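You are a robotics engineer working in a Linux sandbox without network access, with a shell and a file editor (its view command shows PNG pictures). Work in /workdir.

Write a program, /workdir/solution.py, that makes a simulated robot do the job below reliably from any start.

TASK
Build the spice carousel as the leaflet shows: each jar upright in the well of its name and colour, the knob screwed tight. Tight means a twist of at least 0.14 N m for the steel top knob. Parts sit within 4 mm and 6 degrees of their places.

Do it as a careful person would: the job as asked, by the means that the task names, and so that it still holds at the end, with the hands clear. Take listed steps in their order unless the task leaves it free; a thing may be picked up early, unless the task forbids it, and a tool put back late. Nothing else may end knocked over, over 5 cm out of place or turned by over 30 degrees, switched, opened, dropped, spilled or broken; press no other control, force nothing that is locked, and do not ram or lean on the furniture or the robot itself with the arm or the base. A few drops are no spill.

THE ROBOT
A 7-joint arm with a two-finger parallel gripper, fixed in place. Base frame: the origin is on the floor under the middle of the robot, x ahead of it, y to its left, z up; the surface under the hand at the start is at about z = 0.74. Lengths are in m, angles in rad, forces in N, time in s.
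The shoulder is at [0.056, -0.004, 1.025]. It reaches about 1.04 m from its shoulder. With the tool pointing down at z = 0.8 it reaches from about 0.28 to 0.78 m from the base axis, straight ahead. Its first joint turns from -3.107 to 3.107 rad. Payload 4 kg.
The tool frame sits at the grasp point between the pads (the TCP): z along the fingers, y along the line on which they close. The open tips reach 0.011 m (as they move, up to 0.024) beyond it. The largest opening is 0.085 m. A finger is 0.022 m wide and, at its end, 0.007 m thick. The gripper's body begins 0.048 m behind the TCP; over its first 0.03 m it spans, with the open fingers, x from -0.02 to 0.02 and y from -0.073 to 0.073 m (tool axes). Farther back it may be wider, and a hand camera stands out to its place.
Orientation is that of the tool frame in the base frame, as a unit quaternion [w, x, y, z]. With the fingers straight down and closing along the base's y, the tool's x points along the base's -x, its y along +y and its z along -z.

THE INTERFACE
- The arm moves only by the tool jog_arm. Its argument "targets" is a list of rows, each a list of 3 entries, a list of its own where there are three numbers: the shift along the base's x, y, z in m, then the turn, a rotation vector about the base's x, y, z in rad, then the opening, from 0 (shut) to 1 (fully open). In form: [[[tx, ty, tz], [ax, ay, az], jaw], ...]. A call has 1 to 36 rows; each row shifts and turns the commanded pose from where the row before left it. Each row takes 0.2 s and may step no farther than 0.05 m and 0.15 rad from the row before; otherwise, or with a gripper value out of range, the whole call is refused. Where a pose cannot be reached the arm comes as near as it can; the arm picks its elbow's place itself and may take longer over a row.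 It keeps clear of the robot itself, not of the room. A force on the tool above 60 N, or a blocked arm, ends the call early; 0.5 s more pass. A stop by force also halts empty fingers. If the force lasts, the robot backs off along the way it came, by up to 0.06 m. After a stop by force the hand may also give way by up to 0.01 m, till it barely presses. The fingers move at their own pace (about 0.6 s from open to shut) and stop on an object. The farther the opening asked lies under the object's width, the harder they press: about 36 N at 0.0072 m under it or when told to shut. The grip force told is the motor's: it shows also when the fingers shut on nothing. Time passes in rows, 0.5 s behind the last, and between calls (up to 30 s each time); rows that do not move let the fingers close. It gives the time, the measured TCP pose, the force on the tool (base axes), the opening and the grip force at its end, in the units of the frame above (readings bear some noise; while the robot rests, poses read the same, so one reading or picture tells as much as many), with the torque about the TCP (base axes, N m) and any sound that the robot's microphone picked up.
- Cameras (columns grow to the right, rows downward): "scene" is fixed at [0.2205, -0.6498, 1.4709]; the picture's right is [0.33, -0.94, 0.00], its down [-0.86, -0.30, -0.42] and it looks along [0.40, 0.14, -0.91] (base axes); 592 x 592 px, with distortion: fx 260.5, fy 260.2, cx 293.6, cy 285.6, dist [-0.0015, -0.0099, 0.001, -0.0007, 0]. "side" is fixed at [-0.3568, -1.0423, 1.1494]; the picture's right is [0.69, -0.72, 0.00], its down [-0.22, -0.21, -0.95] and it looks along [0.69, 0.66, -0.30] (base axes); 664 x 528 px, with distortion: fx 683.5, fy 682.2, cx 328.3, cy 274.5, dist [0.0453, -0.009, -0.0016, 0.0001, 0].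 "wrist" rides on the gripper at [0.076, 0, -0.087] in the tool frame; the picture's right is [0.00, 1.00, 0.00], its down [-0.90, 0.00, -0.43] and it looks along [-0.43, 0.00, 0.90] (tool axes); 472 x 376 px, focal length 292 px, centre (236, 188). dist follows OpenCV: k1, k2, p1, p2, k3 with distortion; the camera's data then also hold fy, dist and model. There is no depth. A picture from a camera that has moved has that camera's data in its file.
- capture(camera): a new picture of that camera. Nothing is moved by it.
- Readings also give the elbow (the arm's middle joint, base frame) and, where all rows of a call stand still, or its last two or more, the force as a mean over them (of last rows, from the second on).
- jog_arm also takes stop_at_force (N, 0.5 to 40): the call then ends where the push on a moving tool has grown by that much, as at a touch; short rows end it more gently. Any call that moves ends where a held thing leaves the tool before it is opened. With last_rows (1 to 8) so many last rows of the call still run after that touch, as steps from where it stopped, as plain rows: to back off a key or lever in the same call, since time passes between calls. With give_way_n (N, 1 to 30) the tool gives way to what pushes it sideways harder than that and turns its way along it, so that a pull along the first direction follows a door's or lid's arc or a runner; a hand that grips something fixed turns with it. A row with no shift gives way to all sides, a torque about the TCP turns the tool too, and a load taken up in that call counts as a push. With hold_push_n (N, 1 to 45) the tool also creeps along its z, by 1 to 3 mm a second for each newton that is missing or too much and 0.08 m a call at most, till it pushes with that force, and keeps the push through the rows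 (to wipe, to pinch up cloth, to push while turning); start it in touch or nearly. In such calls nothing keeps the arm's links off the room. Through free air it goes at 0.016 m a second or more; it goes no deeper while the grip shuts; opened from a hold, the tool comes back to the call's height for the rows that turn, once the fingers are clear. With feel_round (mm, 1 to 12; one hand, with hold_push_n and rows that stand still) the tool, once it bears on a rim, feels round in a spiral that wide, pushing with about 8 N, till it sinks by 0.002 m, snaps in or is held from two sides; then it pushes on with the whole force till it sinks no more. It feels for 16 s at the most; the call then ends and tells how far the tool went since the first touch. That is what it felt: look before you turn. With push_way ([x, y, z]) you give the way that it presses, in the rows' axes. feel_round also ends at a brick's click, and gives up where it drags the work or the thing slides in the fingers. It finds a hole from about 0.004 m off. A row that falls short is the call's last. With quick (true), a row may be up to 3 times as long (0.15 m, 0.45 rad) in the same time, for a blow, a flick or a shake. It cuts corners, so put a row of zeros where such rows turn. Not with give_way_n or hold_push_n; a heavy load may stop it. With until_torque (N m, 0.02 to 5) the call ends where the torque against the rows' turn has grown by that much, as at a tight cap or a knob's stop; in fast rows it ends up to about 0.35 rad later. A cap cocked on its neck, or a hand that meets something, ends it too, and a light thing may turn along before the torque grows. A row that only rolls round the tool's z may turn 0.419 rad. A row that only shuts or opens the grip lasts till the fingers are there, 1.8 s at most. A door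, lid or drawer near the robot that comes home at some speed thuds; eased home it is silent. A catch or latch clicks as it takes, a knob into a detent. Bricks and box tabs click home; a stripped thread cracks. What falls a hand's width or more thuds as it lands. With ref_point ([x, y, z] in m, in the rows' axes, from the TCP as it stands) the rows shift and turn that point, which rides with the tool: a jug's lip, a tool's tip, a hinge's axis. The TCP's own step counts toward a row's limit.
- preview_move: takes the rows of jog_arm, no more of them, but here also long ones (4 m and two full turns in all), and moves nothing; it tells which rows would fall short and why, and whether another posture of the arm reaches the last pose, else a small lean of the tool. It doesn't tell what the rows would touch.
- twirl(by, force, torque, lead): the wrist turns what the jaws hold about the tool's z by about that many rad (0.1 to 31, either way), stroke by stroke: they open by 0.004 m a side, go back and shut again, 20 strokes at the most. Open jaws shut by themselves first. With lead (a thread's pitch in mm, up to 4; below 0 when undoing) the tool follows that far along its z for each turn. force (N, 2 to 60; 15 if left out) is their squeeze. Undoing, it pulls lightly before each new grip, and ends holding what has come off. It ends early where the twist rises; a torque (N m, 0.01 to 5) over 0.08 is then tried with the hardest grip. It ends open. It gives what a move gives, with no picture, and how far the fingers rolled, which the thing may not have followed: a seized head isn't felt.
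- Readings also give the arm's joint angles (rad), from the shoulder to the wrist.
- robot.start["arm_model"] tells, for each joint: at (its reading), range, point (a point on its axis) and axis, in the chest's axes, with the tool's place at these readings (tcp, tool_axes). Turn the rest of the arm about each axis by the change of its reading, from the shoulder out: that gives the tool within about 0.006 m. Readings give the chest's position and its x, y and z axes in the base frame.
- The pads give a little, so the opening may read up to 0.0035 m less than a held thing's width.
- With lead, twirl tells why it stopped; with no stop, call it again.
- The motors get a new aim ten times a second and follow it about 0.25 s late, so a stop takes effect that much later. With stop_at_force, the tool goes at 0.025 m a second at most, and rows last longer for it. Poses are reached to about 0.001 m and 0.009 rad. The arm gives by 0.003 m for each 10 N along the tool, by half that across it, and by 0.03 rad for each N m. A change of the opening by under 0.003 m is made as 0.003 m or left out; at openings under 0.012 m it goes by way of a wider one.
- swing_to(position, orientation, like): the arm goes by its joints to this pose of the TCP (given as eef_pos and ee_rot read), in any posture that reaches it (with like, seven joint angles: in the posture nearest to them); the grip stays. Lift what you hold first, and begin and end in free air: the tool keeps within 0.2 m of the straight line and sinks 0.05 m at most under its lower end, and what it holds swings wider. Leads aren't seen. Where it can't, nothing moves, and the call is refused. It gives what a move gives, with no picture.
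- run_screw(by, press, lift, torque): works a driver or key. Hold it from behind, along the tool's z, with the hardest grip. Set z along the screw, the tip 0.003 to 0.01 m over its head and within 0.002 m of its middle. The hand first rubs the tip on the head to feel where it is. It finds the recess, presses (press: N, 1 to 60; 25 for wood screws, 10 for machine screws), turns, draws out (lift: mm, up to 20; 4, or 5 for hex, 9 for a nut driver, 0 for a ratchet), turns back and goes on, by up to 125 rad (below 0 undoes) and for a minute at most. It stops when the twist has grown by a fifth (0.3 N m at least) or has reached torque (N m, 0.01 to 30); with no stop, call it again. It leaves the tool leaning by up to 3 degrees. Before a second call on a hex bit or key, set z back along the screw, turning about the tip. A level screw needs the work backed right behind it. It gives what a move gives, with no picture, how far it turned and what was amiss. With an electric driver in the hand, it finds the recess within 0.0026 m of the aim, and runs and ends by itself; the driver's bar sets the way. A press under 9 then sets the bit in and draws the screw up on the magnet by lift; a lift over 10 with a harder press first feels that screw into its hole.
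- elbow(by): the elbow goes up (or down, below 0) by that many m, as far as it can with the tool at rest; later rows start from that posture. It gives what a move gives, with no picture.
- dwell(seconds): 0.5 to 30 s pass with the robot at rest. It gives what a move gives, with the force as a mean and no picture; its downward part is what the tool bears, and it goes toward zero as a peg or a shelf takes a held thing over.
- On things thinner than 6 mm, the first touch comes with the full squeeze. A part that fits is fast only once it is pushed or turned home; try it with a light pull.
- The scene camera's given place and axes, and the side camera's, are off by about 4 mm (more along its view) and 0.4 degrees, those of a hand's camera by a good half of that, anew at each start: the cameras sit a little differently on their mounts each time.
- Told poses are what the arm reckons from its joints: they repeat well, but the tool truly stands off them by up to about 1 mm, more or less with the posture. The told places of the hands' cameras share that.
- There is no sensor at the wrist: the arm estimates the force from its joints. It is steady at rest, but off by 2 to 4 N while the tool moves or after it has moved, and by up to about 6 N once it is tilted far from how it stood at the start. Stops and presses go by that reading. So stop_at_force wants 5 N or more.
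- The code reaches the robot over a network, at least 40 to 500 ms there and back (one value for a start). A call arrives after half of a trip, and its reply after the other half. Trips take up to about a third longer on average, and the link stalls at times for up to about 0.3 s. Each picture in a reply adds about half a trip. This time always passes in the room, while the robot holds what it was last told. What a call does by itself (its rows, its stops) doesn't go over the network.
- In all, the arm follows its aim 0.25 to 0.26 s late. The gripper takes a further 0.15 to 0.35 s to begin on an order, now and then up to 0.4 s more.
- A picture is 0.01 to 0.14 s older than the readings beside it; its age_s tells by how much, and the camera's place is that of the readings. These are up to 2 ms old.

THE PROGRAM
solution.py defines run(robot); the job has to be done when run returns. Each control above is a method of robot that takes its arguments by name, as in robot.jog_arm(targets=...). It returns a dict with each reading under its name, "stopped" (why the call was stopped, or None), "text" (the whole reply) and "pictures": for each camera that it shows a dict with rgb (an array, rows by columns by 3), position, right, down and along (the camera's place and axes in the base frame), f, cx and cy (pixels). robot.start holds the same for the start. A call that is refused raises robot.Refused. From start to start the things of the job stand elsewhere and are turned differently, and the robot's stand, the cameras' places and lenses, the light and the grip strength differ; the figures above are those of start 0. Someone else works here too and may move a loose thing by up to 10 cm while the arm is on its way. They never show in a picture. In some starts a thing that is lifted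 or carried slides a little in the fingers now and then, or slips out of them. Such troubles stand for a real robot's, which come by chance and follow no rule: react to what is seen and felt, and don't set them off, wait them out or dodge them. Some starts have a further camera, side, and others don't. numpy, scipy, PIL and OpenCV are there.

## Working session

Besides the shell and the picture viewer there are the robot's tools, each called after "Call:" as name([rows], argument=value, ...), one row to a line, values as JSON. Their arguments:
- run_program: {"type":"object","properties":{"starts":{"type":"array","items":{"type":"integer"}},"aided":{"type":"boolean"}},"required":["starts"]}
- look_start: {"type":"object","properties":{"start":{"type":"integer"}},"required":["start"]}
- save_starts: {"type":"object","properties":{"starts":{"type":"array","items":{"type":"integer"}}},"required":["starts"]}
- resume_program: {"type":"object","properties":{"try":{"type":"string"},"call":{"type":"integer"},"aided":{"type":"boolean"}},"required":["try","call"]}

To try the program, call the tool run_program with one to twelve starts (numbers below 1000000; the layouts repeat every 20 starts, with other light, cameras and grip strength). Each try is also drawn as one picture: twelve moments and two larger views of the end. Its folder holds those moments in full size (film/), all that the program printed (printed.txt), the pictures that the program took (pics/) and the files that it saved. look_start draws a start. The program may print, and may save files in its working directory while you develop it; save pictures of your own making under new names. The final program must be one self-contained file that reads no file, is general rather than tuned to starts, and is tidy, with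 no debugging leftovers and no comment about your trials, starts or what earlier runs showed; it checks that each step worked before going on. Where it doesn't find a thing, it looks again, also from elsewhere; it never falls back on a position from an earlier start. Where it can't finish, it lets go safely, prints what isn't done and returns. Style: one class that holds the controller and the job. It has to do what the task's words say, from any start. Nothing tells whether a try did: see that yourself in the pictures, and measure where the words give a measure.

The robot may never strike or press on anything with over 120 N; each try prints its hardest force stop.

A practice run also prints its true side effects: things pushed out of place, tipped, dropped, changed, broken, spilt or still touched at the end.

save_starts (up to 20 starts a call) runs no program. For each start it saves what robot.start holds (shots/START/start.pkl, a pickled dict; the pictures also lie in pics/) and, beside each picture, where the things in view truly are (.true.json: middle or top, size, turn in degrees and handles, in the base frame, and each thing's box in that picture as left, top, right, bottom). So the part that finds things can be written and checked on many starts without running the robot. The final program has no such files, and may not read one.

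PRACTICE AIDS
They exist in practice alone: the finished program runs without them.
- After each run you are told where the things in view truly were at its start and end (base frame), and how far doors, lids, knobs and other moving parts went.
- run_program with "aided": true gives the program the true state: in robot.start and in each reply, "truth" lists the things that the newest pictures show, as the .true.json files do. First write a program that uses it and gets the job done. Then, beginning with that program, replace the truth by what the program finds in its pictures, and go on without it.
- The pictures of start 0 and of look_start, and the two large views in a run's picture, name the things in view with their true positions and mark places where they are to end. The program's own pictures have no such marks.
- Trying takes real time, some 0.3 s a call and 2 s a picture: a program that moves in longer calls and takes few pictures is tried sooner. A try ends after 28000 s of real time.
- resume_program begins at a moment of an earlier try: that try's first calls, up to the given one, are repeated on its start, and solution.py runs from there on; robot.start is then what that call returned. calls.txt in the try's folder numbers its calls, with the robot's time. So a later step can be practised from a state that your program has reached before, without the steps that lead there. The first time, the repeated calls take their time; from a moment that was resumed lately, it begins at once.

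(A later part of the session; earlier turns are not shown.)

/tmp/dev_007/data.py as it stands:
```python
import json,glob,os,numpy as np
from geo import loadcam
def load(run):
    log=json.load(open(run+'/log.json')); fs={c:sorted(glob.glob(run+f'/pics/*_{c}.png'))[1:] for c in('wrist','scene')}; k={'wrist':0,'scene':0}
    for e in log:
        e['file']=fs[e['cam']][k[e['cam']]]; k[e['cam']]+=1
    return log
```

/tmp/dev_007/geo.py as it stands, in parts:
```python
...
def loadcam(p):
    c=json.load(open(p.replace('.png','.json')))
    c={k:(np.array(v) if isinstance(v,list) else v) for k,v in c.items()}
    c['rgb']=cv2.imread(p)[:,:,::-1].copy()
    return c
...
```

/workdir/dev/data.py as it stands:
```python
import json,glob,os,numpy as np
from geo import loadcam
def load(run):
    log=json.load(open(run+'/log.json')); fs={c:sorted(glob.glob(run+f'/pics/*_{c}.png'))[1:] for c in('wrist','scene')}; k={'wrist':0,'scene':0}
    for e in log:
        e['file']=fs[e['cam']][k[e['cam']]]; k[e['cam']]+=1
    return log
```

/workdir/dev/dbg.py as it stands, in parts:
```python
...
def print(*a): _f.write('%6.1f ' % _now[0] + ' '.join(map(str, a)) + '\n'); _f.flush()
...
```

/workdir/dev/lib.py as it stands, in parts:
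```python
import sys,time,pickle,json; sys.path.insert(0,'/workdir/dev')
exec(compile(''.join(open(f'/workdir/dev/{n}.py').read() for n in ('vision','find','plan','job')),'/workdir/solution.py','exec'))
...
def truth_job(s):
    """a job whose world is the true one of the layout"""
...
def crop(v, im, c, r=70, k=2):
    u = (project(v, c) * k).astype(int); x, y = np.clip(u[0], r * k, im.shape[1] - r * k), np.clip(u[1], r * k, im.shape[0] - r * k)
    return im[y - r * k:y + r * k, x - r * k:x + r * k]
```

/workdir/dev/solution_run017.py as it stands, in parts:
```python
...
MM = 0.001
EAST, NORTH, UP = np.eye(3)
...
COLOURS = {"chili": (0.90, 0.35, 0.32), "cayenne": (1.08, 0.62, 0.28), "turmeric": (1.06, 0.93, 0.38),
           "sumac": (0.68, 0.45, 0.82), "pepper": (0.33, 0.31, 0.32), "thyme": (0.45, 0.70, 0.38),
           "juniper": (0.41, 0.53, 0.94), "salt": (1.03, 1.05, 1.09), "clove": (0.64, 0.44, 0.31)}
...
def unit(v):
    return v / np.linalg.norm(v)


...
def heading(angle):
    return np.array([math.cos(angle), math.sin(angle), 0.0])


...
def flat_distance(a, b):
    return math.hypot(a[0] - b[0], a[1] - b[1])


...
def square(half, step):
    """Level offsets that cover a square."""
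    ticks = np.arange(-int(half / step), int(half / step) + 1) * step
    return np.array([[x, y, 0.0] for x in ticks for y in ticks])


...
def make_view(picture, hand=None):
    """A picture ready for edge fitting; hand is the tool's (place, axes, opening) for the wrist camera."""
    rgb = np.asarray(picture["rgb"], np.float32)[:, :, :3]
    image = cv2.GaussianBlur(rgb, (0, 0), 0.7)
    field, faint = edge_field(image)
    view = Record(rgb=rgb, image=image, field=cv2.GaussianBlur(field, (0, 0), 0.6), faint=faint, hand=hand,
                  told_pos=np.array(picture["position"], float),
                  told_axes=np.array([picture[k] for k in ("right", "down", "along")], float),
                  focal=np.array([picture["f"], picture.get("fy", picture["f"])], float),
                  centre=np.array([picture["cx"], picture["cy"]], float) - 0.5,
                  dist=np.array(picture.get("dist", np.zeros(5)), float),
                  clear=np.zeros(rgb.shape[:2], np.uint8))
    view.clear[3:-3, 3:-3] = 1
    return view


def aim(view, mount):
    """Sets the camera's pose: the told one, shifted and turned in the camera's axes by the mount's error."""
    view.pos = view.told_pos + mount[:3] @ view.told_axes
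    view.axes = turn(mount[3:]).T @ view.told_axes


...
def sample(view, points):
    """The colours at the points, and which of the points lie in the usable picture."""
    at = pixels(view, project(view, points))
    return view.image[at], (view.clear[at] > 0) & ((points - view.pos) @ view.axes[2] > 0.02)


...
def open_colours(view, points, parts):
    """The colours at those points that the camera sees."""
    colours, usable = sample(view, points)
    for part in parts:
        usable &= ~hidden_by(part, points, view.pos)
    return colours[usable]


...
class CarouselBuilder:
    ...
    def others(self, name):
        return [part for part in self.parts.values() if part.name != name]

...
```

View /workdir/v/final017.png

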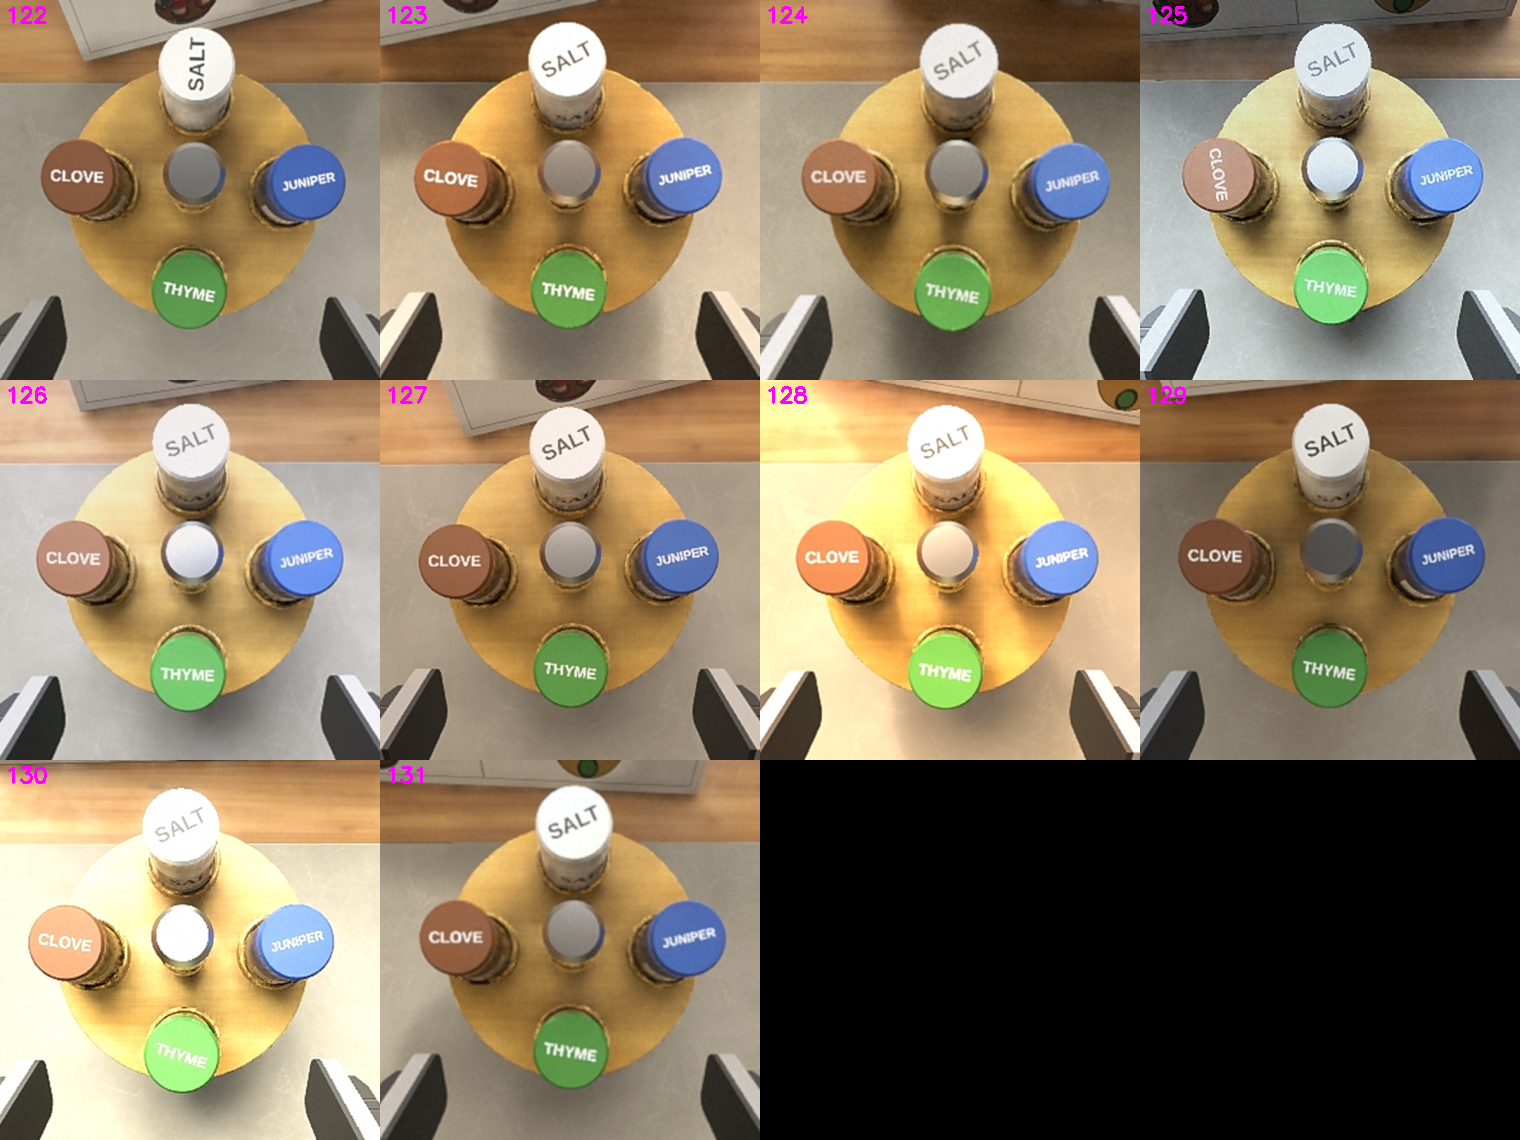

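```bash
cd /workdir; cat > /tmp/y.py <<'EOF'
import sys; sys.path.insert(0,'/workdir/dev')
from lib import *
def wrist(d): return sorted((f for f in glob.glob(d+'/pics/*wrist.png') if not os.path.basename(f).startswith('000')),key=lambda f:int(os.path.basename(f).split('_')[0]))
def view(f): v=make_view(loadcam(f)); aim(v,np.zeros(6)); return v
def contrasts(jar, views, others):
    face,out=(square(10*MM,1.5*MM)+59*MM*UP)@jar.rot.T+jar.pos,[]
    for v in views:
        c=open_colours(v,face,others)
        if len(c)==len(face) and unit(v.pos-face[0])@jar.rot[:,2]>0.4:
            b=c.mean(1).reshape(13,-1); out.append(np.abs(b-cv2.GaussianBlur(b,(0,0),1.7)).mean())
    return out
rows=[]
for d in sorted(glob.glob('runs/01[257]_start1*')):
    s=int(d.split('start')[1]); j=truth_job(s%20); vs=[view(f) for f in wrist(d)[:6]]
    med={n:np.median(contrasts(j.parts[n],vs,j.others(n)) or [np.nan]) for n in COLOURS}
    n=min(med,key=lambda k:med[k]); rows.append((round(float(med[n]),1),n,s,round(float(med['salt']),1)))
print('lowest first-survey lettering (value, jar, start, salt):',sorted(rows)[:8]); print('lowest salt',sorted((r[3],r[2]) for r in rows)[:5])
ims=[]
for s in range(122,132):
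    j=truth_job(s%20); c=np.r_[j.parts['base'].pos[:2],0.837]; best=None
    for f in wrist(f'runs/017_start{s}'):
        p=loadcam(f)
        if flat_distance(p['position'],c)<0.16:
            v=view(f); pts=np.array([c+0.06*(j.board.rot@heading(math.pi/2+k*2*math.pi/5)) for k in range(5)]); col,ok=sample(v,pts)
            if ok.all():
                disc=np.array([c+[0,0,0.026]+0.05*heading(a) for a in np.arange(0,6.28,0.2)]); dc=sample(v,disc)[0]
                yellow=((dc[:,0]>dc[:,2]*1.5)&(dc[:,1]>dc[:,0]*0.65)&(dc[:,0]>110)).mean()
                if yellow<0.35: best=v
                elif best is not None and yellow>0.6: break
    im=crop(best,cv2.resize(best.rgb.astype(np.uint8),None,fx=2,fy=2,interpolation=cv2.INTER_CUBIC),c,160).copy()
    im=cv2.resize(im,(380,380),interpolation=cv2.INTER_AREA); cv2.putText(im,str(s),(5,22),0,0.7,(255,0,255),2); ims.append(im)
while len(ims)%4: ims.append(ims[0]*0)
cv2.imwrite('v/lower017.png',np.vstack([np.hstack(ims[i:i+4]) for i in range(0,len(ims),4)])[...,::-1])
EOF
python3 /tmp/y.py
```

```text
lowest first-survey lettering (value, jar, start, salt): [(4.7, 'cayenne', 109, 15.6), (4.7, 'cayenne', 112, 10.2), (4.8, 'cayenne', 103, 11.4), (4.8, 'cayenne', 122, 15.0), (4.9, 'cayenne', 129, 14.7), (5.1, 'cayenne', 105, 16.5), (5.1, 'cayenne', 111, 13.5), (5.1, 'cayenne', 127, 15.1)]
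lowest salt [(9.0, 110), (10.2, 112), (10.3, 114), (10.4, 101), (11.0, 126)]
```

View /workdir/v/lower017.png

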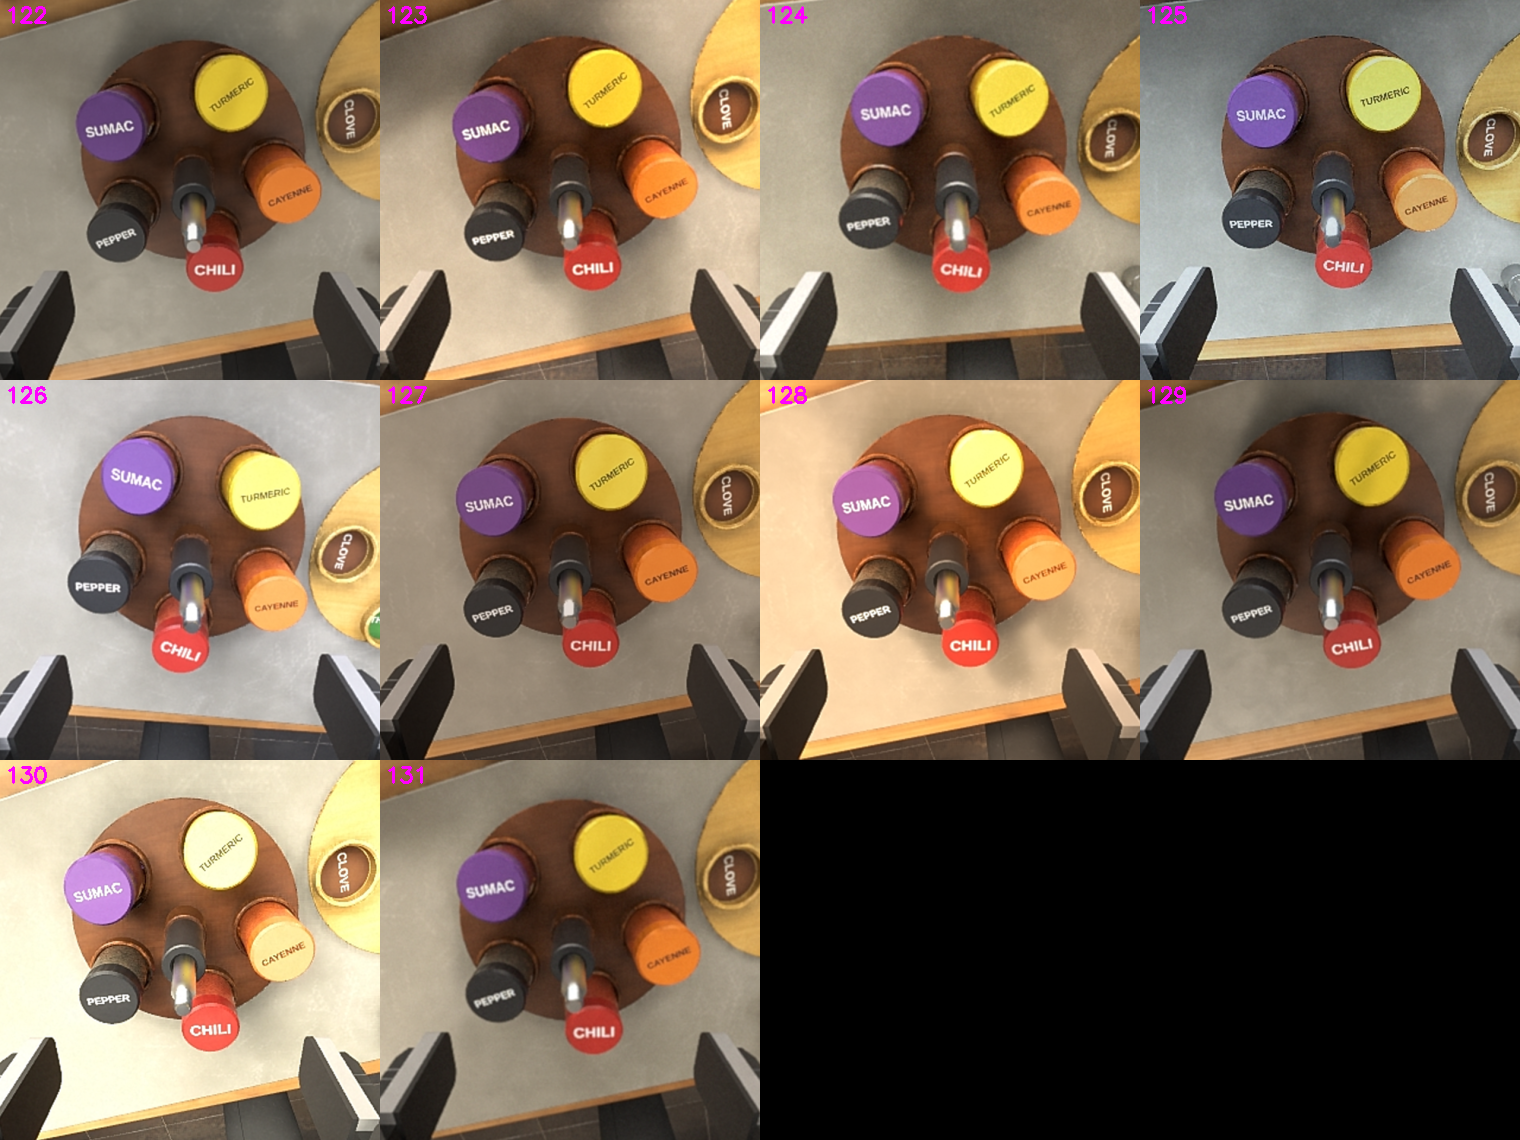

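```bash
cd /workdir && cmp solution.py dev/solution_run017.py && echo identical && python3 -m py_compile solution.py && echo compiles && wc -l solution.py && grep -nE "open\(|np\.load|pickle|imread|imwrite|truth|\.save\(" solution.py; grep -nE "^(class|def|import|from) " solution.py | head -60
```

```text
identical
compiles
1561 solution.py
6:import functools
7:import itertools
8:import math
9:from types import SimpleNamespace as Record
11:import cv2
12:import numpy as np
13:from scipy.optimize import linear_sum_assignment
14:from scipy.sparse import coo_matrix
15:from scipy.sparse.csgraph import dijkstra
16:from scipy.spatial import cKDTree
17:from scipy.spatial.transform import Rotation
56:def unit(v):
60:def turn(vector):
64:def turn_between(start, goal):
69:def heading(angle):
73:def bearing_of(vector):
77:def wrap(angle):
81:def flat_distance(a, b):
85:def pointing(axis):
92:def lean_of(part):
96:def square(half, step):
104:def ring(x, y, radius, z):
109:def make_shape(solids, creases=(), grip=None, wells=()):
122:def make_grip(width, height, depth, tilts, aside=0, roll=0.0):
127:def lying_grips(shape):
136:def make_tier(count):
146:def make_board(length, width):
171:def is_slim(shape):
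175:def make_part(name, shape, pos, rot=None):
179:def copy_of(part):
183:def middle(part):
187:def points_of(part):
191:def turn_about(parts, pivot, spin):
196:def put_at_rest(part, axis, level):
202:def placed(part, spot, axis):
210:def flipped(part):
216:def overlap(part, other):
224:def clashes(part, others, leeway=0.08):
230:def tip_reach(gap):
235:def hand_blocks(gap):
253:def hand_points(gap):
267:def edge_field(image, faint=None):
275:def make_view(picture, hand=None):
291:def aim(view, mount):
297:def project(view, points):
310:def pixels(view, uv):
316:def blot(view, points, mask, margin=2):
323:def hide_fingers(view):
329:def hidden_by(part, points, eye, own=None):
347:def edges_of(part, view, others=(), spacing=3.0):
373:def open_edges(part, view, others):
379:def edge_offsets(view, uv, normals, reach):
396:def doubled(normals):
400:def edge_votes(part, views, others):
414:def support(part, views, others=()):
420:def evidence(part, views, others):
426:def freedom(parts, shift=(0, 0, 0), spin=(0, 0, 0), spread=0.01):
431:def sliding(part, spread=0.01):
438:def tipping(part, rise, lean):
442:def refine(views, ways, others=(), mount=None, reaches=(3, 2, 1.5, 1.5, 1.5)):
```

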